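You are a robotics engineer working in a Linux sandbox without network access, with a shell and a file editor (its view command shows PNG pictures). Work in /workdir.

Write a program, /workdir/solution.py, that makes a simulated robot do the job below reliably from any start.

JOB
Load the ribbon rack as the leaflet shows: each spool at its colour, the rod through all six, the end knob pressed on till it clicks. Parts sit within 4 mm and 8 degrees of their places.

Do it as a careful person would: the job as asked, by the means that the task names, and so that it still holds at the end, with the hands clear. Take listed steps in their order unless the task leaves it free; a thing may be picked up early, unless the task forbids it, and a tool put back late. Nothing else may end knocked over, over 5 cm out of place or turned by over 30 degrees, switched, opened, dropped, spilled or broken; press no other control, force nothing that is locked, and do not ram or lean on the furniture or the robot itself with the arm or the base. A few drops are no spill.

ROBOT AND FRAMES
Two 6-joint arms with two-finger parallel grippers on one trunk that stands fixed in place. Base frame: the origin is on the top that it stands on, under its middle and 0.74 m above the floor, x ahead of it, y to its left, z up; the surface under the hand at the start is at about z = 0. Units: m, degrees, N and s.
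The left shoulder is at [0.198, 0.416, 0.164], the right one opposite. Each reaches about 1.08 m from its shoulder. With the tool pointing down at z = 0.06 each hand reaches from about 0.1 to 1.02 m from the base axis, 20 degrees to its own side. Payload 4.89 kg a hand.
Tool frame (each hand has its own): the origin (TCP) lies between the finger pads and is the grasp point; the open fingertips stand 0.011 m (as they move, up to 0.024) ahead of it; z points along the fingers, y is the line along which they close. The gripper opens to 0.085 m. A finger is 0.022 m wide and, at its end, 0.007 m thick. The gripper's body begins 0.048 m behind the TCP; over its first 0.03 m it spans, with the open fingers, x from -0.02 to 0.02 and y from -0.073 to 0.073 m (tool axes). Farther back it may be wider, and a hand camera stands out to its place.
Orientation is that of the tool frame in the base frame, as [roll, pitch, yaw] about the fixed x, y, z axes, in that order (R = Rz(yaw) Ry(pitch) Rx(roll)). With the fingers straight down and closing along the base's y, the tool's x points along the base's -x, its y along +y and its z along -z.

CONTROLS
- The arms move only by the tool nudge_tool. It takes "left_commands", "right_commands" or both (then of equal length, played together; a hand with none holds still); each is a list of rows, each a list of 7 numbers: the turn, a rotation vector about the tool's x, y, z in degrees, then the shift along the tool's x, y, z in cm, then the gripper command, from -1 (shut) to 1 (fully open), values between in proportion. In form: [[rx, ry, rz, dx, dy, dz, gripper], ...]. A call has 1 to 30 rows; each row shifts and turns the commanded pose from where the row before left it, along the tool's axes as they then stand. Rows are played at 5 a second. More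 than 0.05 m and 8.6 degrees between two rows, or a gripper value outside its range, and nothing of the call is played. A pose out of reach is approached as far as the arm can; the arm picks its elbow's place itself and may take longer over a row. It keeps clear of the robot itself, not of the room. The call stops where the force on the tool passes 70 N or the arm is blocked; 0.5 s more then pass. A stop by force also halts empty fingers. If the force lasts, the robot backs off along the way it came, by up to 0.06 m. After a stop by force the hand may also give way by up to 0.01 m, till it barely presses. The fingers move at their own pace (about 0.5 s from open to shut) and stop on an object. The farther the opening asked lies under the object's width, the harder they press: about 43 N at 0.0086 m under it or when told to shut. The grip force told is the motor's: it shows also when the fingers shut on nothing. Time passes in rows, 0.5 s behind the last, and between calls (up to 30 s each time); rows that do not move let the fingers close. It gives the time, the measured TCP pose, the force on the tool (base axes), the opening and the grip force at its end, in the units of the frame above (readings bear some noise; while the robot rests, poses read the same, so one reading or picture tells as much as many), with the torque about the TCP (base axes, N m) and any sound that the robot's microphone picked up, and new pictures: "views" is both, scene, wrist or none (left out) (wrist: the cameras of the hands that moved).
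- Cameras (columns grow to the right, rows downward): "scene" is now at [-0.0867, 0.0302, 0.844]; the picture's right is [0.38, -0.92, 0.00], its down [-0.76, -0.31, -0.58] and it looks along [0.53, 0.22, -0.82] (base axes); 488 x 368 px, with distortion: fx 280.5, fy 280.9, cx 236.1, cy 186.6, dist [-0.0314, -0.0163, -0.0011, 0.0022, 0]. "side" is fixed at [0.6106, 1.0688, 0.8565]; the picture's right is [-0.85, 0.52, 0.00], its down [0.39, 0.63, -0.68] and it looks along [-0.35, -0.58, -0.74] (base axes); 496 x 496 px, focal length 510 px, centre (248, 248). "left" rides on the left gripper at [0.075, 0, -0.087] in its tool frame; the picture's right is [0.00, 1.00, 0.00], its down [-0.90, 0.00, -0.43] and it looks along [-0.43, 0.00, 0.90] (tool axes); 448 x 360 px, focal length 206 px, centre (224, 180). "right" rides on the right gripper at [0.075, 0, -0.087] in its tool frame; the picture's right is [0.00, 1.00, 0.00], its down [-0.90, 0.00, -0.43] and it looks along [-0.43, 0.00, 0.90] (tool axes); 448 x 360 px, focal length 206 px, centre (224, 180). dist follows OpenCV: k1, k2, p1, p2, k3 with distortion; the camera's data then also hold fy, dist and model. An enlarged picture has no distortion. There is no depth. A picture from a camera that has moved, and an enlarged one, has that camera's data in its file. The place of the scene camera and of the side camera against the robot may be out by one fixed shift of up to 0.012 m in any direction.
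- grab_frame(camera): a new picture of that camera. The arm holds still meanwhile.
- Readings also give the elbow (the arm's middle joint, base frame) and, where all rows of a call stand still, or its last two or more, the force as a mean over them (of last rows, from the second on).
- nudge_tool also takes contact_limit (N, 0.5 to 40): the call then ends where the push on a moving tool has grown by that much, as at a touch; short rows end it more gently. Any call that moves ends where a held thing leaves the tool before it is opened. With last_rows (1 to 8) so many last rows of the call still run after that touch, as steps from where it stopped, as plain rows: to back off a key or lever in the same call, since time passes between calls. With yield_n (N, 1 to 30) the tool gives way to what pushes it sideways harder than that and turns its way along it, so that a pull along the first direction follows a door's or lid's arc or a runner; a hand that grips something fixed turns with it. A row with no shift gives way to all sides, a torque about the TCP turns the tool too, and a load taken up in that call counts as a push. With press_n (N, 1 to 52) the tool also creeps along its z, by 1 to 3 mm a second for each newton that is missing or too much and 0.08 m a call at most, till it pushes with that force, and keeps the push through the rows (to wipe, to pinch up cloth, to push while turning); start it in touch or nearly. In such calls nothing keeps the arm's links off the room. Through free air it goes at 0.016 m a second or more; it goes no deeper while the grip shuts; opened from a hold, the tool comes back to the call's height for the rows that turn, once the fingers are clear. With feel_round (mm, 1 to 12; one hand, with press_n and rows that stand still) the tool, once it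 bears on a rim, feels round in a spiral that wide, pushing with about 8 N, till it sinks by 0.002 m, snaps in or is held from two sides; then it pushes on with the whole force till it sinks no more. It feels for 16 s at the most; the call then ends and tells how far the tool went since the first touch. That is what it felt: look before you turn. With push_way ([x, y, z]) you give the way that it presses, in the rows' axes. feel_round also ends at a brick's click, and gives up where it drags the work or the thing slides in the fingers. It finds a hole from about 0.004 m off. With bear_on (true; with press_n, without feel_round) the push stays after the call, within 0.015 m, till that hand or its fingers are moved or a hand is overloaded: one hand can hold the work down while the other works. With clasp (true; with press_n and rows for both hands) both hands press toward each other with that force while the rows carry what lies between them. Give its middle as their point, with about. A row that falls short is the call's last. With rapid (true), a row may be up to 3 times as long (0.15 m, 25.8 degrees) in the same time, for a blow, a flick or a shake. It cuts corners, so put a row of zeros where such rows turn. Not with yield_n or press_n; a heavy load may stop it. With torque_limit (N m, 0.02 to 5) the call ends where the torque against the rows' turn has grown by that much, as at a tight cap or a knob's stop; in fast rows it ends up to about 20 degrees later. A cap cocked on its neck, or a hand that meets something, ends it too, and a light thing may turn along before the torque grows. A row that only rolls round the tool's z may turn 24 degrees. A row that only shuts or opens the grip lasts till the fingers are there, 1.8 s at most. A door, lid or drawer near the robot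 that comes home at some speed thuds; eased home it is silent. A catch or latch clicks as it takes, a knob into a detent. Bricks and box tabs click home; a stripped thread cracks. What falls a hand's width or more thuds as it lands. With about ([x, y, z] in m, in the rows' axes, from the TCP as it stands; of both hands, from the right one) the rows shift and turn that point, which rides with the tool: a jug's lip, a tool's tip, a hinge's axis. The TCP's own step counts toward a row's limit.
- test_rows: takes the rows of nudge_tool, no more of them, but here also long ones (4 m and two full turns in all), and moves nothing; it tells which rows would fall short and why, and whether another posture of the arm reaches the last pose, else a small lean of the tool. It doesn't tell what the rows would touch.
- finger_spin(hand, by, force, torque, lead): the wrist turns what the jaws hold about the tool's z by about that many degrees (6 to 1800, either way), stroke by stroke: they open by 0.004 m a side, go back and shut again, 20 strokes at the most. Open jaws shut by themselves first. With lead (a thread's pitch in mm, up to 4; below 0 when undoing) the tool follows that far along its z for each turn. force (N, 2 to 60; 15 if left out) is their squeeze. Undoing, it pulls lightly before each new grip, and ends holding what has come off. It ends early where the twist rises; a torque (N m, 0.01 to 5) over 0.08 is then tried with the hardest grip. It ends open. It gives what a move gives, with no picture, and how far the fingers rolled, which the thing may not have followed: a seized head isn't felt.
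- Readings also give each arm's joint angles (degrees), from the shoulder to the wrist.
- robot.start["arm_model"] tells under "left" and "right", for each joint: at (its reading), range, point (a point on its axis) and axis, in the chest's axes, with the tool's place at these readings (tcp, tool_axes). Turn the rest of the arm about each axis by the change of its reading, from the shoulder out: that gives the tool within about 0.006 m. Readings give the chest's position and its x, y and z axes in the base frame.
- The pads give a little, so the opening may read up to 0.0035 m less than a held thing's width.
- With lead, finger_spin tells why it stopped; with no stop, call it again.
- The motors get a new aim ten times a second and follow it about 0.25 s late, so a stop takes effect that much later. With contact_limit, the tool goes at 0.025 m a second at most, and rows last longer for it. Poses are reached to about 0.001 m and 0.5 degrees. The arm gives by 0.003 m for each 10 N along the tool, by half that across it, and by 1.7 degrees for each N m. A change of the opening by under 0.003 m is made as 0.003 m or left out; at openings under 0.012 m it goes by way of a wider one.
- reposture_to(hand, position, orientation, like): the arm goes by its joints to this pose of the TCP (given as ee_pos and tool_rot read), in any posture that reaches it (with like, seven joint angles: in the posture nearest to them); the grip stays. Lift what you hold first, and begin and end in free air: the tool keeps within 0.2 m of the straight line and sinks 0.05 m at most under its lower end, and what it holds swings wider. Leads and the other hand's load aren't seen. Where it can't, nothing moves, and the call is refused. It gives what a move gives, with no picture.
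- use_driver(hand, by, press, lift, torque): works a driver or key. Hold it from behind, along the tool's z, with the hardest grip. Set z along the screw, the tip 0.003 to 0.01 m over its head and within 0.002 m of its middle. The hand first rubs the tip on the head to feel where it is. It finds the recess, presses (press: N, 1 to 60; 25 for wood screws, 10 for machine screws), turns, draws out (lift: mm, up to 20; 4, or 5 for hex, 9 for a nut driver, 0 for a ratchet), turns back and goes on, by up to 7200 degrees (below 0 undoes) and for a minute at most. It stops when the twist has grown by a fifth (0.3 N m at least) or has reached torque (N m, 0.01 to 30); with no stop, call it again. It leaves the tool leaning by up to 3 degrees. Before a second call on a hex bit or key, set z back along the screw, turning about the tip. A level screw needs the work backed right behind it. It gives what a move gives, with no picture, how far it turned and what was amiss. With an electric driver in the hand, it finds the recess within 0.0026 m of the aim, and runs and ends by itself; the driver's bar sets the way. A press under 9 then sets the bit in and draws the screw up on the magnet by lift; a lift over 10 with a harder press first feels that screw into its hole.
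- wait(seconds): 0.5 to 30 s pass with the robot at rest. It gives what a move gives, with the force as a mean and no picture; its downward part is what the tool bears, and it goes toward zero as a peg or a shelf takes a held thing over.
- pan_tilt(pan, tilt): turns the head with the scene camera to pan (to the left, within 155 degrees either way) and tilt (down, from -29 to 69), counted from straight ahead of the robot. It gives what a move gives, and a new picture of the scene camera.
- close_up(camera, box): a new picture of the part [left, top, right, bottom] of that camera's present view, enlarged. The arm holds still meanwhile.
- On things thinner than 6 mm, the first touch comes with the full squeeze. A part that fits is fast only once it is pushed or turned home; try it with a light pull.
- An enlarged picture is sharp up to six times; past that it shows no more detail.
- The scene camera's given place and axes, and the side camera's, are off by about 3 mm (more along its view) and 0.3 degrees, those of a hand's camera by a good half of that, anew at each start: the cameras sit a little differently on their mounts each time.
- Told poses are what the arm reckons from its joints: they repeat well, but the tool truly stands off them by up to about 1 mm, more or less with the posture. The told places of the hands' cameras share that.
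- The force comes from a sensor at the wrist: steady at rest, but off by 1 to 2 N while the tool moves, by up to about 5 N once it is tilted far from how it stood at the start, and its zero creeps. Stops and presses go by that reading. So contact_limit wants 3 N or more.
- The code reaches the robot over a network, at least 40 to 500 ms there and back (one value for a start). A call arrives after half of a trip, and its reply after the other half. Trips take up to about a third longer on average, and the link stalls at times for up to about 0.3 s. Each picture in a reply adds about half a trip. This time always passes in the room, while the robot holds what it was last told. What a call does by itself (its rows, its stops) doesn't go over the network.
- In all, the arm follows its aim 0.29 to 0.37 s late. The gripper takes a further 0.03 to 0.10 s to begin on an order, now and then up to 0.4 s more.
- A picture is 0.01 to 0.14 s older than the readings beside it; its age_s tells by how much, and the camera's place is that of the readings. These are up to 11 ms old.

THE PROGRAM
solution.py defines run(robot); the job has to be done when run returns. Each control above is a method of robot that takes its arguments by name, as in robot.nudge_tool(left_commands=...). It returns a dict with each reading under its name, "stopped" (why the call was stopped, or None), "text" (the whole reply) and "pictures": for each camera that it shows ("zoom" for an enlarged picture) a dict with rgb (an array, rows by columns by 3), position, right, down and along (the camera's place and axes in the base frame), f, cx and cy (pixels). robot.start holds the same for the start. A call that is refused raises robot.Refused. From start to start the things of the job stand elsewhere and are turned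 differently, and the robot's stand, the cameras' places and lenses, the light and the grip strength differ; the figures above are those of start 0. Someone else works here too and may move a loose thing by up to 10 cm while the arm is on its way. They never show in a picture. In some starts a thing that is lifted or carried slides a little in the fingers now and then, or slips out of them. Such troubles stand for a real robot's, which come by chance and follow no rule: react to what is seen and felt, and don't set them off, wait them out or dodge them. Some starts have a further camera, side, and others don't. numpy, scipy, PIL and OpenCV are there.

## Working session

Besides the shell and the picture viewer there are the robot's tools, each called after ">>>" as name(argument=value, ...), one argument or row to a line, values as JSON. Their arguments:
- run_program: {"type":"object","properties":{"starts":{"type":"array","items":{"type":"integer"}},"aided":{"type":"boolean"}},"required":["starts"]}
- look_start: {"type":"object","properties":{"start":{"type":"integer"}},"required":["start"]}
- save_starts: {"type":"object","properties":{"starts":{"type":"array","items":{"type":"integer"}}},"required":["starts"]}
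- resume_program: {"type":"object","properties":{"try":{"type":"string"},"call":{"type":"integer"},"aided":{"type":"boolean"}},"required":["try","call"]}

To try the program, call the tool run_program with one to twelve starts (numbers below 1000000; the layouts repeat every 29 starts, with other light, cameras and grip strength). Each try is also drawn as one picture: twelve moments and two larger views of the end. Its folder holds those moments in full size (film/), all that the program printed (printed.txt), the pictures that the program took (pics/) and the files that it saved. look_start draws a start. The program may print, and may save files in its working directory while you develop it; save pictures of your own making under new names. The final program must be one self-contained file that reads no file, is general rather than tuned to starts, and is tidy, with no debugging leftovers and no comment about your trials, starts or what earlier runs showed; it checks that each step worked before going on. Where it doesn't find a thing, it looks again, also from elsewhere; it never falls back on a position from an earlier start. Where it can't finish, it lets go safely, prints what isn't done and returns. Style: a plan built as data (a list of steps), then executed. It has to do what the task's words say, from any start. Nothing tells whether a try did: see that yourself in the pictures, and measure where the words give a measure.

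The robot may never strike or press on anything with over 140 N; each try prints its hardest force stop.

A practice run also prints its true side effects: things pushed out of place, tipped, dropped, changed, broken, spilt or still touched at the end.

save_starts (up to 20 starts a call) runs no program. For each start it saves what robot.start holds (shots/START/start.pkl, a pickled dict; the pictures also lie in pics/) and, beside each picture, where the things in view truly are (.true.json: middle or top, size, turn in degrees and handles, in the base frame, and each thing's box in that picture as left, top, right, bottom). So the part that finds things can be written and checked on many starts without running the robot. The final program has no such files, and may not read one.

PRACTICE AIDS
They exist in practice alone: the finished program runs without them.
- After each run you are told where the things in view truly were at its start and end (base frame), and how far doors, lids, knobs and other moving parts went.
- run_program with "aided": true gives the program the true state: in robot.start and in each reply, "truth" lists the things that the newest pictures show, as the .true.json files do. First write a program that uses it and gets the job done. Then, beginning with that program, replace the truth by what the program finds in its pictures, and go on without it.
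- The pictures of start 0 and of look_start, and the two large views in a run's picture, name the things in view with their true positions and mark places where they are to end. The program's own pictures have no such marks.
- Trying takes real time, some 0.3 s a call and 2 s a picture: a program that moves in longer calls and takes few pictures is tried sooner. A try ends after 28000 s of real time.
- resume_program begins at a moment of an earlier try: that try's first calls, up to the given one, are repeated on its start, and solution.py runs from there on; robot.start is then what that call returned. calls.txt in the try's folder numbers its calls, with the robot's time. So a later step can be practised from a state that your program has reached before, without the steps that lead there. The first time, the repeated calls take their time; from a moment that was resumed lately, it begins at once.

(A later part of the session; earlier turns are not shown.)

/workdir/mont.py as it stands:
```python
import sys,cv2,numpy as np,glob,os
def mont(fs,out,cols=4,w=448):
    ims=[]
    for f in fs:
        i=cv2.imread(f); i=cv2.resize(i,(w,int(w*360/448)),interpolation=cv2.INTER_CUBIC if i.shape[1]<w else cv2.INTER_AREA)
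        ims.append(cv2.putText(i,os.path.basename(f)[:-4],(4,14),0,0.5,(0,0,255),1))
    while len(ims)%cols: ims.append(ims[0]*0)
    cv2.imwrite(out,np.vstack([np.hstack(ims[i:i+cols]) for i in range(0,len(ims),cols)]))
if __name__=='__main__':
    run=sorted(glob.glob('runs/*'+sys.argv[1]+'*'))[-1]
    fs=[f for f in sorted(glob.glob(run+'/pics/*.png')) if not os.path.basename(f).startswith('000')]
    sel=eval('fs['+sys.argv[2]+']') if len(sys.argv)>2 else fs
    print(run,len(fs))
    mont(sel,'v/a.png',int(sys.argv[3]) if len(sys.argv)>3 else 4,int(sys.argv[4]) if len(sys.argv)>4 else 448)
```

```bash
cd /workdir && cat src/e_finders.py; grep -n "locate yellow\|locate knob" runs/023_start104/log.txt
```

```text
# ---------------------------------------------------------------- finding the parts

def rod_end(length):
    """The cloud of the rod's last stretch, up to its tip."""
    return np.vstack([circle(ROD_RADIUS, -length, 24), circle(ROD_RADIUS, -ROD_CONE, 24), circle(2 * MM, 0, 24)])


def shapes_of(name, count=None):
    """The outlines, or the first few of them, that a part shows to a camera at a point of its frame."""
    def spool(camera):
        body = np.vstack([circle(SPOOL_RADIUS, z) for z in (-SPOOL_HALF, SPOOL_HALF)])
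        face = math.copysign(SPOOL_HALF, camera[2])
        rings = [(name, -1, circle(RING_OUTER, face)), (name, 1, circle(RING_INNER, face))]
        return [(name, 1, body)] + (rings if abs(camera[2]) - SPOOL_HALF > 0.25 * np.linalg.norm(camera) else [])

    def knob(_):
        return [("brown", 1, np.vstack([circle(radius, z) for z, radius in KNOB_PROFILE]))]

    def rod(_):
        head = np.vstack([circle(radius, z - ROD_SHAFT - KNOB_HALF) for z, radius in KNOB_PROFILE])
        return [("brown", 1, head), ("wood", 1, rod_end(0.024))]

    def rack(_):
        return [(colour, 1, circle(DOT_RADIUS, DOT_Z) + [SLOT_X[colour], DOT_Y, 0]) for colour in COLOURS]

    shapes = {"knob": knob, "rod": rod, "rack": rack}.get(name, spool)
    return lambda camera: shapes(camera)[:count]


def find_board(pictures):
    """The board's pose on the table, told by its wooden trim, or None."""
    def trim(inset):
        front, side = inset - BOARD_DEPTH / 2, BOARD_WIDTH / 2 - inset
        return np.vstack([line((front, -side, BOARD_TOP), (front, side, BOARD_TOP), 30)]
                         + [line((front, y, BOARD_TOP), (0.05, y, BOARD_TOP), 15) for y in (-side, side)])

    pattern = [("wood", 1, trim(4 * MM)), ("wood", -0.5, trim(0.02)), ("wood", -0.5, trim(-0.012))]
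    (pose, score), = search(pictures, pattern, ((0.25, 0.65), (-0.7, 0.7)), np.arange(-12, 12.1, 0.75), 4 * MM)
    return pose if score > 0.3 else None


def find_leaflet(pictures, board):
    """The pose of the middle of the leaflet's front edge, or None."""
    half = LEAFLET_WIDTH / 2
    inside, before = (line((x, -half, BOARD_TOP), (x, half, BOARD_TOP), 40) for x in (6 * MM, -6 * MM))
    beside = np.vstack([line((6 * MM, s * (half + 0.01), BOARD_TOP), (6 * MM, s * (half + 0.06), BOARD_TOP), 5)
                        for s in (-1, 1)])
    x, y, _ = place(board)
    (pose, score), = search(pictures, [("paper", 1, inside), ("paper", -1, before), ("paper", -0.3, beside)],
                            ((x - 0.1, x + 0.2), (y - 0.15, y + 0.15)), yaw_of(board) + np.arange(-9, 9.1, 1.5))
    return pose if score > 0.15 else None


def find_rack(pictures, area):
    """The rack's pose, told by its six dots, or None."""
    pattern = []
    for colour in COLOURS:
        dot = [SLOT_X[colour], DOT_Y, BOARD_TOP + DOT_Z]
        pattern += [(colour, 1, circle(3 * MM, 0, 3) + dot), (colour, -1, circle(0.014, 0, 4) + dot)]
    (guess, score), = search(pictures, pattern, area, np.arange(-180, 180, 3))
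    if score < 2:
        return None
    pose, found, _ = fit(pictures, shapes_of("rack"), raised(guess, BOARD_TOP), (0.01, 0.01, 0, 0, 0, 5), 5 * MM)
    return pose if np.sum(np.greater(found, 0.6)) >= 3 else None


def find_rod(pictures, area):
    """The pose of the rod on its rest, on the board or aslant on something, or None."""
    height = BOARD_TOP + 0.016
    head = [KNOB_HALF - ROD_LENGTH / 2, 0, height]
    shaft = line((0.035 - ROD_LENGTH / 2, 0, height), (ROD_LENGTH / 2 - 0.012, 0, height), 12)
    beside = np.vstack([shaft + [0, s * 0.03, 0] for s in (-1, 1)])
    pattern = [("brown", 1, circle(6 * MM, 0, 6) + head), ("wood", 1, shaft), ("wood", -0.5, beside)]
    (middle, score), = search(pictures, pattern, area, np.arange(-180, 180, 2))
    if score < 1.1:
        return None
    best, best_score = None, 0.35
    for tip, slope, sink, tip_over in ((REST_AXIS_Z, 0, 2 * MM, 0), (ROD_RADIUS, 1.5, 2 * MM, 0), (0.02, 0, 0.015, 8)):
        guess = middle @ shift(ROD_LENGTH / 2, 0, BOARD_TOP + tip) @ turn(y=90 + slope)
        pose, found, _ = fit(pictures, shapes_of("rod"), guess, (0.01, 0.01, sink, 0, tip_over, 3), axes=middle[:3, :3])
        if np.mean(found) > best_score:
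            best, best_score = pose, np.mean(found) + 0.1
    return best


def find_on_axis(name, pictures, poses, rack):
    """The pose of the knob, or of the rod told by its head, among poses along the rack's axis, or None."""
    best, best_score = None, 0.45
    for guess in poses:
        pose, found, _ = fit(pictures, shapes_of(name, 1), guess, (8 * MM, 2 * MM, MM, 0, 0, 0), axes=rack[:3, :3])
        if np.mean(found) > best_score:
            best, best_score = pose, np.mean(found)
    return best


def find_round(name, pictures, area, floor, taken=(), hint=None):
    """The pose of a spool or of the knob, in line with none of the taken points, or None.

    It is sought on a face and on its side, on what `floor` gives as the height under a point.
    Failing that, it is sought near the hint and then perched on something, at any slant.
    """
    radius, half, tint = (KNOB_RADIUS, KNOB_HALF, "brown") if name == "knob" else (SPOOL_RADIUS, SPOOL_HALF, name)
    height, lean = BOARD_TOP + 1.5 * half, 0 if name == "knob" else 8
    pattern = [(tint, 1, circle(0.65 * radius, height, 12)), (tint, -1, circle(1.7 * radius, height, 12))]
    seeds = [place(seed) for seed, match in search(pictures, pattern, area, count=4) if match > 0.25]

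    def resting():
        for x, y, z in seeds:
            under = floor((x, y, z))
            yield shift(x, y, under + half) @ turn(x=180), (0.02, 0.02, lean * 0.3 * MM, lean, lean, 0)
            for yaw in range(0, 360 if name == "knob" else 180, 45):
                yield level(x, y, under + radius, yaw) @ turn(y=90), (0.02, 0.02, 0, 0, 0, 20)

    def perched():
        if hint is not None:
            yield hint, (0.01, 0.01, 5 * MM, 10, 10, 10)
        slants = [(0, 180)] + list(itertools.product(range(0, 360, 60), (140, 100)))
        for seed, picture, rise in itertools.product(seeds[:2], pictures, (0.01, 0.05)):
            seen = seed + height * UP
            if picture.sample(picture.field(tint), picture.project(seen + circle(0.65 * radius))[None]).mean() > 0.4:
                centre = seen + (place(picture.pose) - seen) * rise / (picture.pose[2, 3] - height)
                yield from ((level(*centre, yaw) @ turn(y=pitch), (0.02, 0.02, 0.02, 25, 25, 25))
                            for yaw, pitch in slants)

    def is_taken(centre):
        return any(np.linalg.norm(np.cross(unit(centre - camera), point - camera)) < 1.2 * radius
                   for point in taken for camera in (place(picture.pose) for picture in pictures))

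    best, best_score, enough = None, 0.6, 0.65 if name == "knob" else 0.8
    for guesses, bonus in ((resting, 0.0), (perched, -0.1)):
        for guess, freedom in guesses() if best_score < enough else ():
            pose, found, _ = fit(pictures, shapes_of(name), guess, freedom, 0.5 * radius)
            score = np.mean(found) + 0.05 * abs(axis(pose)[2]) + bonus
            if score > best_score and not is_taken(place(pose)):
                best, best_score = pose, score
            if best_score > 0.93 + bonus:
                return best
    return best
56:    locate knob: [448.9, 468.8, 20.0] z[0.998, -0.069, 0.0] yaw -4.0 ERR [-0.1, 0.8, 0.0] true yaw -94.0 tilt 0
59:    locate yellow: [213.2, 167.9, 13.7] z[0.028, -0.006, -1.0] yaw 0.0 ERR [0.2, 0.9, -8.3] true yaw -124.0 tilt 0
183:    locate knob: [448.9, 468.5, 20.0] z[0.998, -0.064, 0.0] yaw -3.7 ERR [-0.1, 0.5, 0.0] true yaw -94.0 tilt 0
184:    locate yellow: [213.3, 168.0, 13.7] z[0.017, -0.022, -1.0] yaw 0.0 ERR [0.3, 1.0, -8.3] true yaw -124.0 tilt 0
224:    locate knob: [449.0, 468.7, 20.0] z[0.997, -0.082, 0.0] yaw -4.7 ERR [-0.0, 0.7, 0.0] true yaw -94.0 tilt 0
225:    locate yellow: [213.2, 167.9, 13.7] z[0.02, -0.02, -1.0] yaw 0.0 ERR [0.2, 0.9, -8.3] true yaw -124.0 tilt 0
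265:    locate knob: [448.8, 468.9, 20.0] z[0.997, -0.079, 0.0] yaw -4.5 ERR [-0.2, 0.9, 0.0] true yaw -94.0 tilt 0
266:    locate yellow: [213.3, 168.0, 13.7] z[0.022, -0.023, -0.999] yaw 0.0 ERR [0.3, 1.0, -8.3] true yaw -124.0 tilt 0
```

```bash
cd /workdir && cat src/d_vision.py
```

```text
# ---------------------------------------------------------------- pictures

def ramp(values, low, high):
    return np.clip((values - low) / (high - low), 0, 1)


class Picture:
    """A hand camera's picture, with its greys made neutral."""

    def __init__(self, shot, mount):
        self.pose = frame(shot["position"], shot["along"], shot["right"]) @ mount
        self.focal, self.centre = shot["f"], np.array([shot["cx"], shot["cy"]]) - 0.5
        rgb = cv2.GaussianBlur(np.asarray(shot["rgb"], np.float32), (0, 0), 0.7)
        pixels = rgb[::4, ::4].reshape(-1, 3)
        greys = pixels[(np.ptp(pixels, axis=1) < 0.2 * pixels.max(1)) & (pixels.min(1) > 60) & (pixels.max(1) < 240)]
        self.rgb = rgb / (np.median(greys, 0) if len(greys) > 200 else np.float32(128))
        self._fields = {}

    def field(self, tint):
        """How well each pixel matches the tint, from 0 to 1."""
        if tint not in self._fields:
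            hue, saturation, value = cv2.split(cv2.cvtColor(self.rgb, cv2.COLOR_RGB2HSV))
            (first, last), (palest, deepest), (darkest, lightest) = TINTS[tint]
            off = np.abs((hue - (first + last) / 2 + 180) % 360 - 180) - (last - first) / 2
            self._fields[tint] = (ramp(off, 2, -2) * ramp(saturation, palest - 0.05, palest + 0.05)
                                  * ramp(saturation, deepest + 0.05, deepest - 0.05)
                                  * ramp(value, 0.8 * darkest, 1.2 * darkest)
                                  * ramp(value, 1.1 * lightest, 0.9 * lightest))
        return self._fields[tint]

    def local(self, points):
        return (points - place(self.pose)) @ self.pose[:3, :3]

    def project(self, points):
        local = self.local(points)
        return self.centre + self.focal * local[..., :2] / np.maximum(local[..., 2:], MM)

    def shows(self, pixels, margin=0):
        return ((pixels > margin) & (pixels < np.array(self.rgb.shape[1::-1]) - 1 - margin)).all(-1)

    @staticmethod
    def sample(image, pixels):
        return cv2.remap(image, pixels.astype(np.float32), None, cv2.INTER_LINEAR)

    def outline(self, cloud, spacing=4):
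        """Points along the outline of a convex cloud, with their pixels and outward normals."""
        pixels = self.project(cloud)
        corners = cv2.convexHull(pixels.astype(np.float32), returnPoints=False)[:, 0]
        corners = np.append(corners, corners[0])
        sides = np.diff(pixels[corners], axis=0)
        walked = np.append(0, np.cumsum(np.linalg.norm(sides, axis=1)))
        count = int(np.clip(walked[-1] / spacing, 16, 160))
        stops = (np.arange(count) + 0.5) / count * walked[-1]
        side = np.searchsorted(walked, stops) - 1
        share = ((stops - walked[side]) / np.diff(walked)[side])[:, None]
        points = cloud[corners[side]] * (1 - share) + cloud[corners[side + 1]] * share
        return points, self.project(points), unit(sides[side, ::-1] * [1, -1])

    def edges(self, tint, sign, pixels, normals, reach):
        """How far along each normal the tint ends (begins, with sign -1), and how clearly."""
        width = max(2, round(reach / 2))
        steps = np.arange(-reach - width, reach + width + 1, 0.5)
        lines = pixels[:, None] + steps[:, None] * normals[:, None]
        sums = np.cumsum(self.sample(self.field(tint), lines), 1)
        span = 2 * width
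        drop = sign * (2 * sums[:, span:-span - 1] - sums[:, :-2 * span - 1] - sums[:, 2 * span:-1]) / span
        where = steps[span:-span - 1] + 0.25
        best = np.argmax(drop - 0.15 * np.abs(where) / reach, 1)
        clarity = np.clip(drop[np.arange(len(best)), best], 0, 1)
        colours = self.sample(self.rgb, lines)
        slope = (np.diff(colours, axis=1) ** 2).sum(-1)[:, span:-span]
        slope = slope * (np.abs(where - where[best, None]) <= 2.5) + 1e-9
        return (slope * where).sum(1) / slope.sum(1), clarity


def fit(pictures, shapes, guess, freedom, reach=8 * MM, axes=np.eye(3), mount_freedom=(0,) * 6):
    """Move a part until its outlines lie on the edges in the pictures.

    `shapes` gives the part's outlines as (tint, sign, convex cloud) for a camera at a point of its frame.
    `freedom` holds the spreads of three shifts and three turns along `axes`; `mount_freedom` those of the
    camera on its mount. Returns the pose, each outline's share that was found and the mount's correction.
    """
    spread = np.concatenate([np.multiply(f, [1, 1, 1] + [math.pi / 180] * 3) for f in (freedom, mount_freedom)])
    state, pose, mount = np.zeros(12), guess, np.eye(4)
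    for wide in (reach, reach, reach / 2, reach / 4, MM, MM):
        rows, misses, weights, found = [], [], [], []
        for picture in map(copy.copy, pictures):
            picture.pose = picture.pose @ mount
            for tint, sign, cloud in shapes(apply(inverse(pose), place(picture.pose))):
                points, pixels, normals = picture.outline(apply(pose, cloud))
                seen = picture.shows(pixels, 3)
                if seen.mean() < 0.25:
                    continue
                local, normals = picture.local(points[seen]), normals[seen]
                scale = picture.focal / local[:, 2].mean()
                miss, clarity = picture.edges(tint, sign, pixels[seen], normals, max(2, round(wide * scale)))
                pull = np.column_stack([normals, -(normals * local[:, :2]).sum(1) / local[:, 2]])
                pull *= picture.focal / local[:, 2:]
                push = pull @ picture.pose[:3, :3].T
                rows.append(np.hstack([push @ axes, np.cross(points[seen] - place(pose), push) @ axes,
                                       -pull, -np.cross(local, pull)]) * spread)
                misses.append(miss)
                weights.append(np.column_stack([clarity ** 2, np.full(len(miss), max(0.6, wide * scale / 3))]))
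                found.append(np.sum(ramp(clarity, 0.1, 0.4) * (np.abs(miss) < max(1.5, 0.8 * MM * scale))) / len(seen))
        if not rows:
            return guess, [0.0], mount
        rows, misses, (trust, tolerance) = np.vstack(rows), np.concatenate(misses), np.vstack(weights).T
        step = np.zeros(12)
        for _ in range(6):
            weight = 0.25 * trust / (1 + ((rows @ step - misses) / tolerance) ** 2)
            step = np.linalg.solve(rows.T * weight @ rows + np.eye(12), rows.T * weight @ misses - state)
        state += step
        move, swing, slip, tip = (state * spread).reshape(4, 3)
        pose = turn(*np.degrees(axes @ swing)) @ guess
        pose[:3, 3] = place(guess) + axes @ move
        mount = shift(*slip) @ turn(*np.degrees(tip))
    return pose, found, mount


def search(pictures, pattern, area, yaws=(0,), step=3 * MM, count=1):
    """The level poses within the area (x range, y range) at which a pattern matches best, with their scores.

    A pattern is a list of (tint, weight, points); the z of its points is their height in the base frame.
    """
    margin = math.ceil(max(np.hypot(*points[:, :2].T).max() for _, _, points in pattern) / step) + 1
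    xs, ys = (low + step * np.arange(-margin, round((high - low) / step) + margin + 1) for low, high in area)
    grid = np.stack(np.meshgrid(xs, ys, indexing="ij"), -1)
    maps = []
    for tint, _, points in pattern:
        plane = np.dstack([grid, np.full(grid.shape[:2], points[0, 2])])
        layers = [picture.sample(picture.field(tint), picture.project(plane)) for picture in pictures]
        maps.append(cv2.blur(np.max(layers, 0), (2, 2)))
    rows, columns = len(xs) - 2 * margin, len(ys) - 2 * margin
    best, best_yaw = np.full((rows, columns), -9.0), np.zeros((rows, columns))
    for yaw in yaws:
        score = np.zeros((rows, columns), np.float32)
        for layer, (_, weight, points) in zip(maps, pattern):
            for i, j, _ in margin + np.round(apply(turn(z=yaw), points) / step).astype(int):
                score += np.float32(weight / len(points)) * layer[i:i + rows, j:j + columns]
        best_yaw[score > best] = yaw
        best = np.maximum(best, score)
    matches = []
    for _ in range(count):
        i, j = np.unravel_index(np.argmax(best), best.shape)
        matches.append((level(xs[i + margin], ys[j + margin], 0, best_yaw[i, j]), best[i, j]))
        cv2.circle(best, (int(j), int(i)), round(0.025 / step), -9.0, -1)
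    return matches
```

```bash
cd /workdir && python3 - <<'EOF'
import re
for run in ("023_start99", "023_start100"):
    L = open(f"runs/{run}/log.txt").read().split("\n")
    for i, l in enumerate(L):
        if "TROUBLE" in l:
            print("-----", run)
            for m in L[max(0, i - 9):i + 1]: print(m[:200])
EOF
```

```text
----- 023_start99
  #25 t=None close_up {'camera': 'right', 'box': [143, 65, 302, 193]}   
  #26 t=59.3   right x30 at [336.2, 306.8, 143.9] miss [-0.2, 0.5, 0.4] 0.16deg F [-0.5, -1.2, -0.3] w 85.3  
  #27 t=62.1   right x10 at [369.4, 302.3, 143.8] miss [-0.5, 0.4, 0.3] 0.20deg F [0.3, -1.2, -0.3] w 85.3  
  #28 t=None close_up {'camera': 'right', 'box': [138, 61, 309, 198]}   
  #29 t=66.3   right x15 at [281.6, 336.3, 166.1] miss [0.3, -0.3, -0.2] 0.48deg F [-0.3, -1.2, 0.2] w 85.3  
  #30 t=None close_up {'camera': 'right', 'box': [134, 52, 285, 173]}   
  #31 t=70.2   right x13 at [334.6, 336.6, 166.4] miss [-0.7, 0.0, 0.1] 0.10deg F [0.1, -1.3, 0.1] w 85.3  
  #32 t=None close_up {'camera': 'right', 'box': [160, 52, 312, 174]}   
    fit [354.1, 359.0, 8.7] z[0.0, 0.0, 1.0] yaw -90.1 moved [3.8, -4.4, -0.3] found 0.25 mount [-0.2, -0.0, -4.9] [0.06, -0.01, -0.0]
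!! TROUBLE the views of the rack do not agree
----- 023_start99
  #158 t=317.3   left x4 at [383.6, 416.1, 86.8] miss [0.4, 0.1, 0.0] 0.22deg F [-0.5, -0.2, -0.2] w 68.0  
  #159 t=318.7   left x3 at [383.3, 416.0, 136.6] miss [0.1, -0.0, -0.2] 0.22deg F [0.0, -0.5, -0.2] w 68.0  
== put the green spool at its dot (call 159, cpu 14)
  #160 t=320.7   left x1 at [383.3, 416.0, 136.6] miss [0.1, -0.0, -0.2] 0.22deg F [0.0, -0.6, -0.1] w 76.0  
  #161 t=324.8   left x16 at [305.9, 702.8, 122.0] miss [0.1, -0.4, -0.1] 0.19deg F [-0.6, -0.5, -0.7] w 76.0  
  #162 t=None close_up {'camera': 'left', 'box': [159, 189, 282, 288]}   
    locate green: [300.1, 703.1, 23.2] z[-0.001, -0.005, -1.0] yaw -0.0 ERR [0.1, 1.1, 1.2] true yaw -175.0 tilt 0
  #163 t=327.0  {'cl': 5.0} left x5 at [306.4, 702.6, 98.5] miss [0.2, 0.8, -0.1] 0.13deg F [-1.1, -0.4, -0.7] w 76.0  
  #164 t=330.2  {'cl': 5.0} left x12 at [306.0, 701.6, 46.7] miss [-0.2, -0.2, 8.1] 0.05deg F [-0.8, -1.7, -0.9] w 76.0 STOP touch 
!! TROUBLE the left hand touched something on its way in
----- 023_start99
  #181 t=360.2   left x1 at [334.3, 540.2, 351.3] miss [0.0, -0.2, 0.1] 0.45deg F [0.0, -0.6, -0.2] w 76.0  
  #182 t=363.9   left x14 at [303.0, 697.7, 118.6] miss [1.6, -0.8, -0.2] 0.14deg F [-1.3, -0.5, -0.1] w 76.0  
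  #183 t=None close_up {'camera': 'left', 'box': [152, 191, 282, 295]}   
    locate green: [299.6, 702.7, 23.2] z[0.002, -0.008, -1.0] yaw 0.0 ERR [-0.4, 0.7, 1.2] true yaw -175.0 tilt 0
  #184 t=366.0  {'cl': 5.0} left x5 at [301.3, 697.2, 95.5] miss [-0.2, 0.4, -0.2] 0.17deg F [-1.6, -0.3, -0.3] w 76.0  
  #185 t=369.2  {'cl': 5.0} left x12 at [301.4, 697.1, 35.6] miss [-0.1, 0.3, -0.1] 0.14deg F [-1.3, -0.5, 0.1] w 76.0  
  #186 t=371.1   left x1 at [301.2, 697.3, 35.8] miss [-0.3, 0.5, 0.1] 0.09deg F [-1.3, -0.7, -0.4] w 55.4  
  #187 t=372.4   left x2 at [301.3, 697.3, 70.2] miss [-0.2, 0.5, -0.5] 0.17deg F [-1.2, -0.7, -0.7] w 55.4  
  #188 t=376.3   left x15 at [397.5, 616.7, 68.5] miss [-0.8, 0.5, 0.2] 0.45deg F [1.3, 0.8, 0.0] w 11.9 STOP stopped in row 15 (left hand): the held thing left the tool; the commanded pose is now the
!! TROUBLE the left hand was stopped on its way: stopped in row 15 (left hand): the held thing left the tool; the commanded pose is now the measured one
----- 023_start99
    locate green: [299.6, 702.7, 23.2] z[0.002, -0.008, -1.0] yaw 0.0 ERR [-0.4, 0.7, 1.2] true yaw -175.0 tilt 0
  #184 t=366.0  {'cl': 5.0} left x5 at [301.3, 697.2, 95.5] miss [-0.2, 0.4, -0.2] 0.17deg F [-1.6, -0.3, -0.3] w 76.0  
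  #185 t=369.2  {'cl': 5.0} left x12 at [301.4, 697.1, 35.6] miss [-0.1, 0.3, -0.1] 0.14deg F [-1.3, -0.5, 0.1] w 76.0  
  #186 t=371.1   left x1 at [301.2, 697.3, 35.8] miss [-0.3, 0.5, 0.1] 0.09deg F [-1.3, -0.7, -0.4] w 55.4  
  #187 t=372.4   left x2 at [301.3, 697.3, 70.2] miss [-0.2, 0.5, -0.5] 0.17deg F [-1.2, -0.7, -0.7] w 55.4  
  #188 t=376.3   left x15 at [397.5, 616.7, 68.5] miss [-0.8, 0.5, 0.2] 0.45deg F [1.3, 0.8, 0.0] w 11.9 STOP stopped in row 15 (left hand): the held thing left the tool; the commanded pose is now the
!! TROUBLE the left hand was stopped on its way: stopped in row 15 (left hand): the held thing left the tool; the commanded pose is now the measured one
== let go (call 188, cpu 16)
  #189 t=378.1 wait {'seconds': 1.0}   
!! TROUBLE the green spool has slipped out of the fingers
----- 023_start99
  #250 t=487.9   left x4 at [407.3, 655.6, 127.7] miss [-1.0, -0.6, -0.1] 0.26deg F [1.7, 0.8, 0.2] w 76.7  
  #251 t=490.1   left x7 at [418.4, 648.8, 129.8] miss [-0.6, -0.3, 0.5] 0.29deg F [0.1, -0.2, 0.1] w 76.7  
  #252 t=None close_up {'camera': 'left', 'box': [169, 128, 276, 214]}   
    locate blue: [419.0, 648.8, 37.0] z[-0.864, 0.504, 0.0] yaw 149.7 ERR [-1.0, 1.8, 0.0] true yaw -120.0 tilt 90
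  #253 t=492.3  {'cl': 5.0} left x5 at [418.7, 648.8, 104.7] miss [-0.3, -0.0, -0.2] 0.44deg F [0.3, -0.3, 0.3] w 76.7  
  #254 t=495.5  {'cl': 5.0} left x12 at [419.1, 648.9, 44.2] miss [0.1, 0.1, -0.7] 0.36deg F [0.3, -0.6, 0.3] w 76.7  
  #255 t=497.6   left x1 at [419.1, 648.9, 44.6] miss [0.1, 0.1, -0.3] 0.10deg F [0.5, -0.2, 0.6] w 55.1  
  #256 t=498.8   left x2 at [419.2, 649.0, 74.1] miss [0.2, 0.2, -0.8] 0.10deg F [-0.1, -0.2, -0.9] w 55.1  
  #257 t=501.1   left x12 at [402.7, 510.5, 132.0] miss [19.5, 158.5, -0.5] 31.87deg F [0.1, -0.9, 0.1] w 24.5 STOP stopped in row 8 (left hand): the held thing left the tool; the commanded pose is no
!! TROUBLE the left hand was stopped on its way: stopped in row 8 (left hand): the held thing left the tool; the commanded pose is now the measured one
----- 023_start99
    locate blue: [419.0, 648.8, 37.0] z[-0.864, 0.504, 0.0] yaw 149.7 ERR [-1.0, 1.8, 0.0] true yaw -120.0 tilt 90
  #253 t=492.3  {'cl': 5.0} left x5 at [418.7, 648.8, 104.7] miss [-0.3, -0.0, -0.2] 0.44deg F [0.3, -0.3, 0.3] w 76.7  
  #254 t=495.5  {'cl': 5.0} left x12 at [419.1, 648.9, 44.2] miss [0.1, 0.1, -0.7] 0.36deg F [0.3, -0.6, 0.3] w 76.7  
  #255 t=497.6   left x1 at [419.1, 648.9, 44.6] miss [0.1, 0.1, -0.3] 0.10deg F [0.5, -0.2, 0.6] w 55.1  
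  #256 t=498.8   left x2 at [419.2, 649.0, 74.1] miss [0.2, 0.2, -0.8] 0.10deg F [-0.1, -0.2, -0.9] w 55.1  
  #257 t=501.1   left x12 at [402.7, 510.5, 132.0] miss [19.5, 158.5, -0.5] 31.87deg F [0.1, -0.9, 0.1] w 24.5 STOP stopped in row 8 (left hand): the held thing left the tool; the commanded pose is no
!! TROUBLE the left hand was stopped on its way: stopped in row 8 (left hand): the held thing left the tool; the commanded pose is now the measured one
== let go (call 257, cpu 19)
  #258 t=502.9 wait {'seconds': 1.0}   
!! TROUBLE the blue spool has slipped out of the fingers
----- 023_start99
  #274 t=530.9   left x1 at [332.6, 539.9, 351.6] miss [0.0, -0.2, 0.0] 0.10deg F [0.3, -0.9, 0.3] w 76.3  
  #275 t=533.3   left x8 at [388.2, 614.0, 118.0] miss [0.3, -0.4, -0.5] 0.44deg F [0.2, -0.5, -0.9] w 76.3  
  #276 t=None close_up {'camera': 'left', 'box': [159, 197, 286, 299]}   
    locate blue: [379.3, 610.0, 23.0] z[-0.009, -0.001, -1.0] yaw -0.0 ERR [0.3, 2.0, 1.0] true yaw 93.0 tilt 180
  #277 t=535.5  {'cl': 5.0} left x5 at [388.5, 614.0, 94.6] miss [-0.0, -0.0, 0.7] 0.10deg F [0.4, -0.5, -1.2] w 76.3  
  #278 t=538.8  {'cl': 5.0} left x12 at [388.4, 614.1, 34.5] miss [-0.1, 0.1, 0.6] 0.10deg F [0.1, -0.4, -0.5] w 76.3  
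  #279 t=540.6   left x1 at [388.6, 614.2, 34.8] miss [0.1, 0.2, 0.9] 0.15deg F [0.1, -0.2, -0.2] w 56.2  
  #280 t=541.9   left x2 at [388.7, 614.3, 69.7] miss [0.2, 0.3, 0.8] 0.10deg F [-0.1, -0.6, -1.5] w 56.2  
  #281 t=543.4   left x18 at [395.3, 616.8, 70.2] miss [-29.2, -13.7, -1.8] 102.78deg F [-0.2, -0.7, 0.0] w 0.0 STOP stopped in row 4 (left hand): the held thing left the tool; the commanded pose is n
!! TROUBLE the blue spool has slipped out of the fingers
----- 023_start99
  #311 t=597.3   left x4 at [424.4, 630.8, 133.0] miss [-0.1, 0.3, -0.6] 0.20deg F [-0.7, 0.0, 0.2] w 76.7  
  #312 t=599.3   left x5 at [419.0, 640.9, 130.9] miss [0.0, 0.3, -0.1] 0.14deg F [0.5, -0.5, 1.0] w 76.7  
  #313 t=None close_up {'camera': 'left', 'box': [166, 128, 276, 216]}   
    locate blue: [417.0, 641.8, 37.0] z[-0.495, 0.869, 0.0] yaw 119.7 ERR [0.0, 1.8, 0.0] true yaw -150.0 tilt 90
  #314 t=601.6  {'cl': 5.0} left x6 at [416.8, 642.4, 104.9] miss [-0.2, 0.6, -0.0] 0.32deg F [0.4, 0.1, 0.9] w 76.7  
  #315 t=604.9  {'cl': 5.0} left x12 at [417.4, 642.2, 45.2] miss [0.4, 0.4, 0.3] 0.31deg F [0.3, 0.2, 0.6] w 76.7  
  #316 t=606.8   left x1 at [417.2, 641.9, 45.2] miss [0.2, 0.1, 0.3] 0.32deg F [0.3, -0.4, 0.8] w 55.1  
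  #317 t=608.0   left x2 at [417.1, 641.3, 75.0] miss [0.1, -0.5, 0.1] 0.39deg F [0.2, -0.5, -0.2] w 55.1  
  #318 t=610.6   left x30 at [411.5, 592.9, 132.9] miss [25.6, 220.7, 0.4] 159.53deg F [0.3, -0.3, 1.0] w 0.0 STOP stopped in row 9 (left hand): the held thing left the tool; the commanded pose is now
!! TROUBLE the blue spool has slipped out of the fingers
----- 023_start100
  #209 t=422.6   left x1 at [359.1, 307.5, 135.0] miss [0.2, -0.1, -0.3] 0.31deg F [-0.1, -0.1, -0.5] w 76.3  
  #210 t=427.5   left x20 at [301.8, 563.4, 118.1] miss [1.2, 0.7, 0.0] 0.23deg F [-0.1, -0.8, -0.8] w 76.3  
  #211 t=None close_up {'camera': 'left', 'box': [160, 200, 289, 303]}   
    locate purple: [292.5, 558.7, 22.6] z[-0.003, -0.006, -1.0] yaw -0.0 ERR [0.5, -1.3, 0.6] true yaw -90.0 tilt 0
  #212 t=429.9  {'cl': 5.0} left x5 at [302.0, 562.1, 93.4] miss [0.3, -0.7, -0.1] 0.15deg F [-0.3, -0.7, -0.5] w 76.0  
  #213 t=433.3  {'cl': 5.0} left x12 at [301.7, 562.4, 33.9] miss [0.0, -0.4, 0.4] 0.13deg F [-0.2, -0.3, -0.6] w 76.0  
  #214 t=435.4   left x1 at [301.8, 562.5, 34.0] miss [0.1, -0.3, 0.5] 0.33deg F [-0.3, -0.3, -0.7] w 56.1  
  #215 t=436.8   left x2 at [301.7, 562.3, 68.9] miss [0.0, -0.5, 0.4] 0.24deg F [-0.5, 0.0, -1.3] w 56.1  
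  #216 t=438.9   left x18 at [340.7, 587.1, 70.3] miss [-63.8, -43.4, -1.7] 80.59deg F [-0.2, 0.2, -0.7] w 0.0 STOP stopped in row 7 (left hand): the held thing left the tool; the commanded pose is no
!! TROUBLE the purple spool has slipped out of the fingers
----- 023_start100
  #246 t=496.9   left x5 at [399.3, 640.6, 130.3] miss [0.4, 0.2, 0.0] 0.23deg F [-0.1, -0.8, -0.4] w 76.3  
  #247 t=None close_up {'camera': 'left', 'box': [170, 128, 279, 216]}   
    locate purple: [398.7, 639.8, 37.0] z[-0.497, 0.868, 0.0] yaw 119.8 ERR [-0.3, -1.2, 0.0] true yaw 30.0 tilt 90
  #248 t=499.6  {'cl': 5.0} left x6 at [398.4, 639.4, 104.8] miss [-0.3, -0.4, -0.1] 0.37deg F [0.1, -0.4, 0.1] w 76.3  
  #249 t=502.9  {'cl': 5.0} left x12 at [398.1, 639.2, 44.7] miss [-0.6, -0.6, -0.2] 0.37deg F [-0.1, -0.4, 0.2] w 76.3  
  #250 t=504.1  {'cl': 5.0} left x1 at [398.2, 639.3, 44.9] miss [-0.8, -0.9, -0.2] 0.37deg F [0.2, -0.3, 0.4] w 76.3  
  #251 t=506.0   left x1 at [398.3, 639.4, 45.1] miss [-0.7, -0.8, 0.0] 0.37deg F [0.0, -0.6, 0.1] w 55.2  
  #252 t=507.3   left x2 at [398.3, 639.5, 75.4] miss [-0.7, -0.7, 0.3] 0.37deg F [-0.2, -0.7, -0.5] w 55.2  
  #253 t=510.2   left x30 at [388.6, 562.5, 132.0] miss [34.5, 272.2, -0.5] 165.39deg F [0.0, -0.3, -0.4] w 0.0 STOP stopped in row 10 (left hand): the held thing left the tool; the commanded pose is 
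!! TROUBLE the purple spool has slipped out of the fingers
```

```bash
cd /workdir && python3 - <<'EOF'
import re
for run in ("023_start89", "023_start91", "023_start102"):
    L = open(f"runs/{run}/log.txt").read().split("\n")
    for i, l in enumerate(L):
        if "TROUBLE" in l:
            print("-----", run)
            for m in L[max(0, i - 8):i + 1]: print(m[:200])
EOF
grep -n "^164\|^ *164" runs/023_start99/calls.txt | cut -c1-300; head -3 runs/023_start99/calls.txt | cut -c1-300
```

```text
----- 023_start89
  #290 t=583.7   left x16 at [355.7, 480.2, 168.6] miss [1.9, -0.3, -0.2] 0.30deg F [0.5, 0.5, -0.1] w 21.5  
  #291 t=None close_up {'camera': 'left', 'box': [150, 63, 297, 181]}   
    fit [390.5, 420.2, 9.0] z[0.0, 0.0, 1.0] yaw -90.6 moved [-0.2, -0.9, 0.0] found [1.0, 1.0, 1.0, 1.0]
  #292 t=590.0   left x24 at [392.0, 583.6, 96.7] miss [-0.2, 0.1, -0.1] 0.21deg F [-1.6, 1.1, -1.3] w 21.5  
  #293 t=None close_up {'camera': 'left', 'box': [177, 180, 274, 257]}   
    fit [392.6, 579.8, 88.9] z[-0.012, -0.999, -0.052] yaw 165.4 moved [0.6, 11.5, 5.7] found [0.69]
  #294 t=592.8  {'cl': 5.0} left x8 at [392.2, 572.1, 60.8] miss [0.6, -0.3, -0.1] 0.29deg F [-1.5, 1.8, -1.5] w 21.5  
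  #295 t=594.4  {'cl': 5.0} left x3 at [391.9, 566.1, 61.4] miss [0.4, 5.7, 0.5] 0.18deg F [-1.3, 2.6, -1.5] w 21.5 STOP touch 
!! TROUBLE the left hand touched something on its way in
----- 023_start89
  #342 t=700.9   left x16 at [354.0, 480.2, 168.8] miss [0.3, -0.1, 0.0] 0.14deg F [1.7, 0.5, 0.3] w 21.5  
  #343 t=None close_up {'camera': 'left', 'box': [149, 64, 295, 181]}   
    fit [390.5, 420.3, 9.0] z[0.0, 0.0, 1.0] yaw -90.7 moved [-0.1, -0.7, 0.0] found [1.0, 1.0, 1.0, 1.0]
  #344 t=707.0   left x23 at [392.2, 582.7, 97.1] miss [-0.2, -0.6, -0.1] 0.23deg F [-1.6, 1.4, -1.3] w 21.5  
  #345 t=None close_up {'camera': 'left', 'box': [177, 179, 274, 257]}   
    fit [393.0, 575.4, 86.9] z[-0.013, -0.994, -0.11] yaw 151.6 moved [0.9, 7.8, 3.6] found [0.67]
  #346 t=709.8  {'cl': 5.0} left x7 at [391.3, 577.0, 62.4] miss [-0.1, 0.4, -0.3] 0.16deg F [-2.3, 2.3, -1.3] w 21.5  
  #347 t=711.5  {'cl': 5.0} left x3 at [391.6, 567.7, 63.0] miss [0.3, 3.1, 0.3] 0.16deg F [-1.5, 1.9, -1.0] w 21.5 STOP touch 
!! TROUBLE the left hand touched something on its way in
----- 023_start91
== put the orange spool at its dot (call 83, cpu 9)
  #84 t=174.7   left x1 at [355.2, 386.6, 138.6] miss [-0.2, 0.8, -0.4] 0.21deg F [0.4, 0.7, -0.6] w 76.0  
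  #85 t=177.6   left x10 at [382.3, 552.7, 119.5] miss [0.4, -0.1, -0.0] 0.09deg F [3.0, 1.0, -1.5] w 76.0  
  #86 t=None close_up {'camera': 'left', 'box': [163, 185, 288, 285]}   
    locate orange: [376.6, 550.8, 22.6] z[0.004, -0.002, -1.0] yaw 0.0 ERR [1.6, -1.2, 0.6] true yaw -4.0 tilt 0
  #87 t=179.9  {'cl': 5.0} left x5 at [381.6, 553.5, 95.4] miss [-0.7, 0.1, 0.4] 0.20deg F [2.7, 1.9, -1.0] w 76.0  
  #88 t=183.1  {'cl': 5.0} left x12 at [382.6, 553.6, 35.5] miss [0.3, 0.2, 0.5] 0.20deg F [2.6, 1.9, -1.2] w 76.0  
  #89 t=184.8   left x1 at [382.4, 553.7, 35.6] miss [0.1, 0.3, 0.6] 0.20deg F [2.7, 1.8, -1.1] w 0.0  
!! TROUBLE the left fingers shut to 0 mm, not to 56 mm
----- 023_start102
  #24 t=None close_up {'camera': 'right', 'box': [138, 62, 307, 197]}   
  #25 t=51.1   right x7 at [426.3, 331.8, 143.4] miss [-0.1, 0.5, -0.1] 0.21deg F [0.2, 1.4, -0.7] w 85.3  
  #26 t=None close_up {'camera': 'right', 'box': [122, 48, 323, 209]}   
  #27 t=56.5   right x22 at [372.8, 370.2, 166.1] miss [-0.1, 0.3, -0.2] 0.22deg F [0.7, 0.4, 0.3] w 85.3  
  #28 t=None close_up {'camera': 'right', 'box': [127, 55, 299, 193]}   
  #29 t=58.8   right x6 at [402.1, 373.3, 167.1] miss [0.2, -0.4, 0.8] 0.10deg F [0.0, 1.2, -0.5] w 85.3  
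  #30 t=None close_up {'camera': 'right', 'box': [120, 32, 302, 179]}   
    fit [361.8, 371.9, 9.0] z[0.0, 0.0, 1.0] yaw 148.8 moved [0.8, 1.1, 0.0] found 0.0 mount [0.04, -0.02, -0.0] [0.0, 0.0, 0.0]
!! TROUBLE the views of the rack do not agree
164:164 330.2 s nudge_tool
1 1.2 s nudge_tool
2 4.8 s nudge_tool
3 5.0 s grab_frame
```

```bash
cd /workdir && sed -n '/#280 /,/#293 /p' runs/023_start89/log.txt | cut -c1-200; sed -n '/#33[0-9] /p;/#34[0-5] /p' runs/023_start89/log.txt | cut -c1-200 | head -20;  sed -n '/#38[0-9] /,/#40[0-9] /p' runs/023_start89/log.txt | grep -i "fit\|locate" | cut -c1-200; cat pic.py; python3 pic.py 023_start89 293 345; sed -n '/#89 /,/#110 /p' runs/023_start91/log.txt | grep "locate orange"; sed -n '/#30 /,/#60 /p' runs/023_start102/log.txt | grep "locate rack" ; sed -n '/#32 /,/#60 /p' runs/023_start99/log.txt | grep "locate rack"
```

```text
  #280 t=563.7  {'cl': 5.0} left x1 at [450.0, 656.9, 34.7] miss [1.1, 0.3, -0.5] 0.32deg F [2.1, 4.5, 0.1] w 46.4  
  #281 t=565.7   left x1 at [450.0, 656.8, 35.3] miss [1.1, 0.2, 0.1] 0.16deg F [1.6, 3.7, 0.1] w 21.5  
  #282 t=567.0   left x2 at [449.9, 656.8, 65.2] miss [1.0, 0.2, -0.0] 0.16deg F [2.5, 4.6, -0.3] w 21.5  
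  #283 t=568.3   right x1 at [360.3, 276.4, 173.1] miss [0.0, 0.2, -0.3] 0.25deg F [-0.3, 0.3, -0.1] w 30.0  
  #284 t=569.5   right x1 at [360.3, 280.4, 171.8] miss [0.1, 0.7, -0.7] 0.32deg F [-0.7, 0.1, 0.0] w 30.0  
  #285 t=None close_up {'camera': 'right', 'box': [122, 50, 331, 217]}   
    fit [390.7, 421.1, 9.0] z[0.0, 0.0, 1.0] yaw -90.7 moved [-0.2, -0.0, 0.0] found [1.0, 1.0, 1.0, 1.0]
    fit [392.3, 540.8, 53.2] z[0.013, 1.0, 0.0] yaw -90.7 moved [0.0, -0.3, -0.1] found [0.74]
    fit [392.3, 540.8, 53.2] z[0.013, 1.0, 0.0] yaw -90.7 moved [0.2, 9.7, -0.1] found [0.76]
    fit [392.1, 525.9, 53.3] z[0.013, 1.0, 0.0] yaw -90.7 moved [0.1, 4.7, -0.0] found [0.1]
    fit [391.9, 511.1, 53.3] z[0.013, 1.0, 0.0] yaw -90.7 moved [0.0, 0.0, 0.0] found [0.0]
  #286 t=571.3   right x1 at [360.6, 280.4, 171.7] miss [0.3, 0.0, -0.1] 0.16deg F [-0.5, 0.1, 0.1] w 0.0  
  #287 t=572.8   right x3 at [388.9, 268.4, 149.6] miss [0.1, -0.7, 0.1] 0.39deg F [-0.4, 0.0, -0.2] w 0.0  
  #288 t=577.4  {'cl': 5.0} right x18 at [389.4, 269.3, 65.1] miss [0.6, 0.2, 0.6] 0.15deg F [-0.1, -0.4, -0.1] w 0.0  
  #289 t=579.5  {'cl': 5.0} right x6 at [389.1, 280.3, 65.4] miss [0.2, -0.3, 0.9] 0.23deg F [0.0, -0.6, 0.0] w 0.0  
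  #290 t=583.7   left x16 at [355.7, 480.2, 168.6] miss [1.9, -0.3, -0.2] 0.30deg F [0.5, 0.5, -0.1] w 21.5  
  #291 t=None close_up {'camera': 'left', 'box': [150, 63, 297, 181]}   
    fit [390.5, 420.2, 9.0] z[0.0, 0.0, 1.0] yaw -90.6 moved [-0.2, -0.9, 0.0] found [1.0, 1.0, 1.0, 1.0]
  #292 t=590.0   left x24 at [392.0, 583.6, 96.7] miss [-0.2, 0.1, -0.1] 0.21deg F [-1.6, 1.1, -1.3] w 21.5  
  #293 t=None close_up {'camera': 'left', 'box': [177, 180, 274, 257]}   
  #330 t=676.0  {'cl': 5.0} left x12 at [449.3, 655.5, 35.1] miss [0.7, -0.4, -0.3] 0.21deg F [2.5, 3.8, 0.5] w 46.0  
  #331 t=677.1  {'cl': 5.0} left x1 at [449.3, 655.6, 35.1] miss [1.1, -0.6, -0.5] 0.21deg F [2.8, 4.2, -0.1] w 46.0  
  #332 t=678.2  {'cl': 5.0} left x1 at [448.4, 656.0, 35.0] miss [0.7, -0.5, -0.8] 0.14deg F [2.4, 4.6, -0.3] w 46.0  
  #333 t=679.8   left x1 at [448.3, 656.0, 35.1] miss [0.6, -0.5, -0.7] 0.12deg F [2.6, 4.3, 0.5] w 21.5  
  #334 t=681.2   left x2 at [448.1, 655.8, 65.3] miss [0.4, -0.7, -0.5] 0.24deg F [1.8, 4.1, -0.2] w 21.5  
  #335 t=682.7   right x1 at [500.6, -162.8, 360.8] miss [0.0, 0.0, -0.1] 0.09deg F [-0.5, 0.0, -0.6] w 30.4  
  #336 t=686.9   right x16 at [360.1, 278.5, 171.0] miss [0.0, -0.3, -1.5] 0.50deg F [-0.1, -0.1, 0.2] w 30.4  
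  #337 t=None close_up {'camera': 'right', 'box': [121, 47, 332, 217]}   
  #338 t=688.6   right x1 at [360.1, 278.4, 171.5] miss [0.0, -0.1, 0.5] 0.18deg F [-0.1, -0.1, 0.2] w 0.0  
  #339 t=690.1   right x3 at [388.4, 267.9, 150.2] miss [-0.2, -1.1, 0.7] 0.17deg F [-0.5, 0.2, -0.4] w 0.0  
  #340 t=694.6  {'cl': 5.0} right x18 at [388.8, 270.3, 63.6] miss [0.2, 1.3, -0.9] 0.03deg F [-0.1, -0.2, 0.0] w 0.0  
  #341 t=696.8  {'cl': 5.0} right x6 at [388.9, 281.7, 63.5] miss [0.1, 1.2, -1.0] 0.11deg F [0.0, -1.2, 0.4] w 0.0  
  #342 t=700.9   left x16 at [354.0, 480.2, 168.8] miss [0.3, -0.1, 0.0] 0.14deg F [1.7, 0.5, 0.3] w 21.5  
  #343 t=None close_up {'camera': 'left', 'box': [149, 64, 295, 181]}   
  #344 t=707.0   left x23 at [392.2, 582.7, 97.1] miss [-0.2, -0.6, -0.1] 0.23deg F [-1.6, 1.4, -1.3] w 21.5  
  #345 t=None close_up {'camera': 'left', 'box': [177, 179, 274, 257]}   
    locate knob: [460.9, 652.0, 20.0] z[0.0, -0.0, -1.0] yaw 0.0 ERR [-1.1, -1.0, 0.0] true yaw 39.0 tilt 0
    fit [391.0, 421.2, 9.0] z[0.0, 0.0, 1.0] yaw -90.7 moved [0.2, 0.1, 0.0] found [1.0, 1.0, 1.0, 1.0]
    fit [392.7, 540.8, 53.2] z[0.013, 1.0, 0.0] yaw -90.7 moved [0.2, -0.3, -0.1] found [0.75]
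    fit [392.7, 540.8, 53.2] z[0.013, 1.0, 0.0] yaw -90.7 moved [0.4, 9.6, -0.1] found [0.76]
    fit [392.3, 521.1, 53.3] z[0.013, 1.0, 0.0] yaw -90.7 moved [-0.0, -0.1, 0.0] found [0.0]
    fit [392.1, 511.2, 53.3] z[0.013, 1.0, 0.0] yaw -90.7 moved [0.0, 0.0, 0.0] found [0.0]
    fit [390.7, 420.1, 9.0] z[0.0, 0.0, 1.0] yaw -90.7 moved [-0.4, -1.1, 0.0] found [1.0, 1.0, 1.0, 1.0]
    fit [392.2, 568.3, 82.5] z[-0.012, -1.0, 0.024] yaw -174.2 moved [-0.8, 0.4, -1.1] found [0.79]
"""pic.py RUN call [call ...]: montage of the pictures taken at these calls"""
import sys, glob, os, re
from mont import mont
def picture_of(run, call):
    calls = [int(l.split()[0]) for l in open(f'/workdir/runs/{run}/calls.txt') if re.search('close_up|grab_frame', l)]
    fs = [f for f in sorted(glob.glob(f'/workdir/runs/{run}/pics/*.png')) if not os.path.basename(f).startswith('000')]
    return fs[calls[-len(fs):].index(call)]
if __name__ == '__main__':
    fs = [picture_of(sys.argv[1], int(c)) for c in sys.argv[2:]]
    print(fs); mont(fs, 'v/a.png', min(3, len(fs)), 520)
['/workdir/runs/023_start89/pics/337_zoom.png', '/workdir/runs/023_start89/pics/393_zoom.png']
    locate orange: [425.7, 621.3, 21.9] z[0.026, 0.01, -1.0] yaw -0.0 ERR [1.7, -1.7, -0.1] true yaw -2.0 tilt 0
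    locate orange: [425.3, 621.3, 23.0] z[-0.0, -0.001, -1.0] yaw -0.0 ERR [1.3, -1.7, 1.0] true yaw -2.0 tilt 0
    locate rack: [374.3, 423.0, 9.0] z[0.0, 0.0, 1.0] yaw 148.3 ERR [1.2, 0.6, 0.0] true yaw 148.0 tilt 0
    locate rack: [373.0, 424.7, 9.0] z[0.0, 0.0, 1.0] yaw 147.8 ERR [-0.1, 2.3, -0.0] true yaw 148.0 tilt 0
    locate rack: [374.3, 422.7, 9.0] z[0.0, 0.0, 1.0] yaw 148.2 ERR [1.2, 0.4, 0.0] true yaw 148.0 tilt 0
    locate rack: [304.2, 394.2, 9.0] z[0.0, 0.0, 1.0] yaw -88.9 ERR [-0.3, 2.1, -0.0] true yaw -89.0 tilt 0
    locate rack: [302.7, 394.8, 9.0] z[0.0, 0.0, 1.0] yaw -88.9 ERR [-1.8, 2.7, 0.0] true yaw -89.0 tilt 0
```

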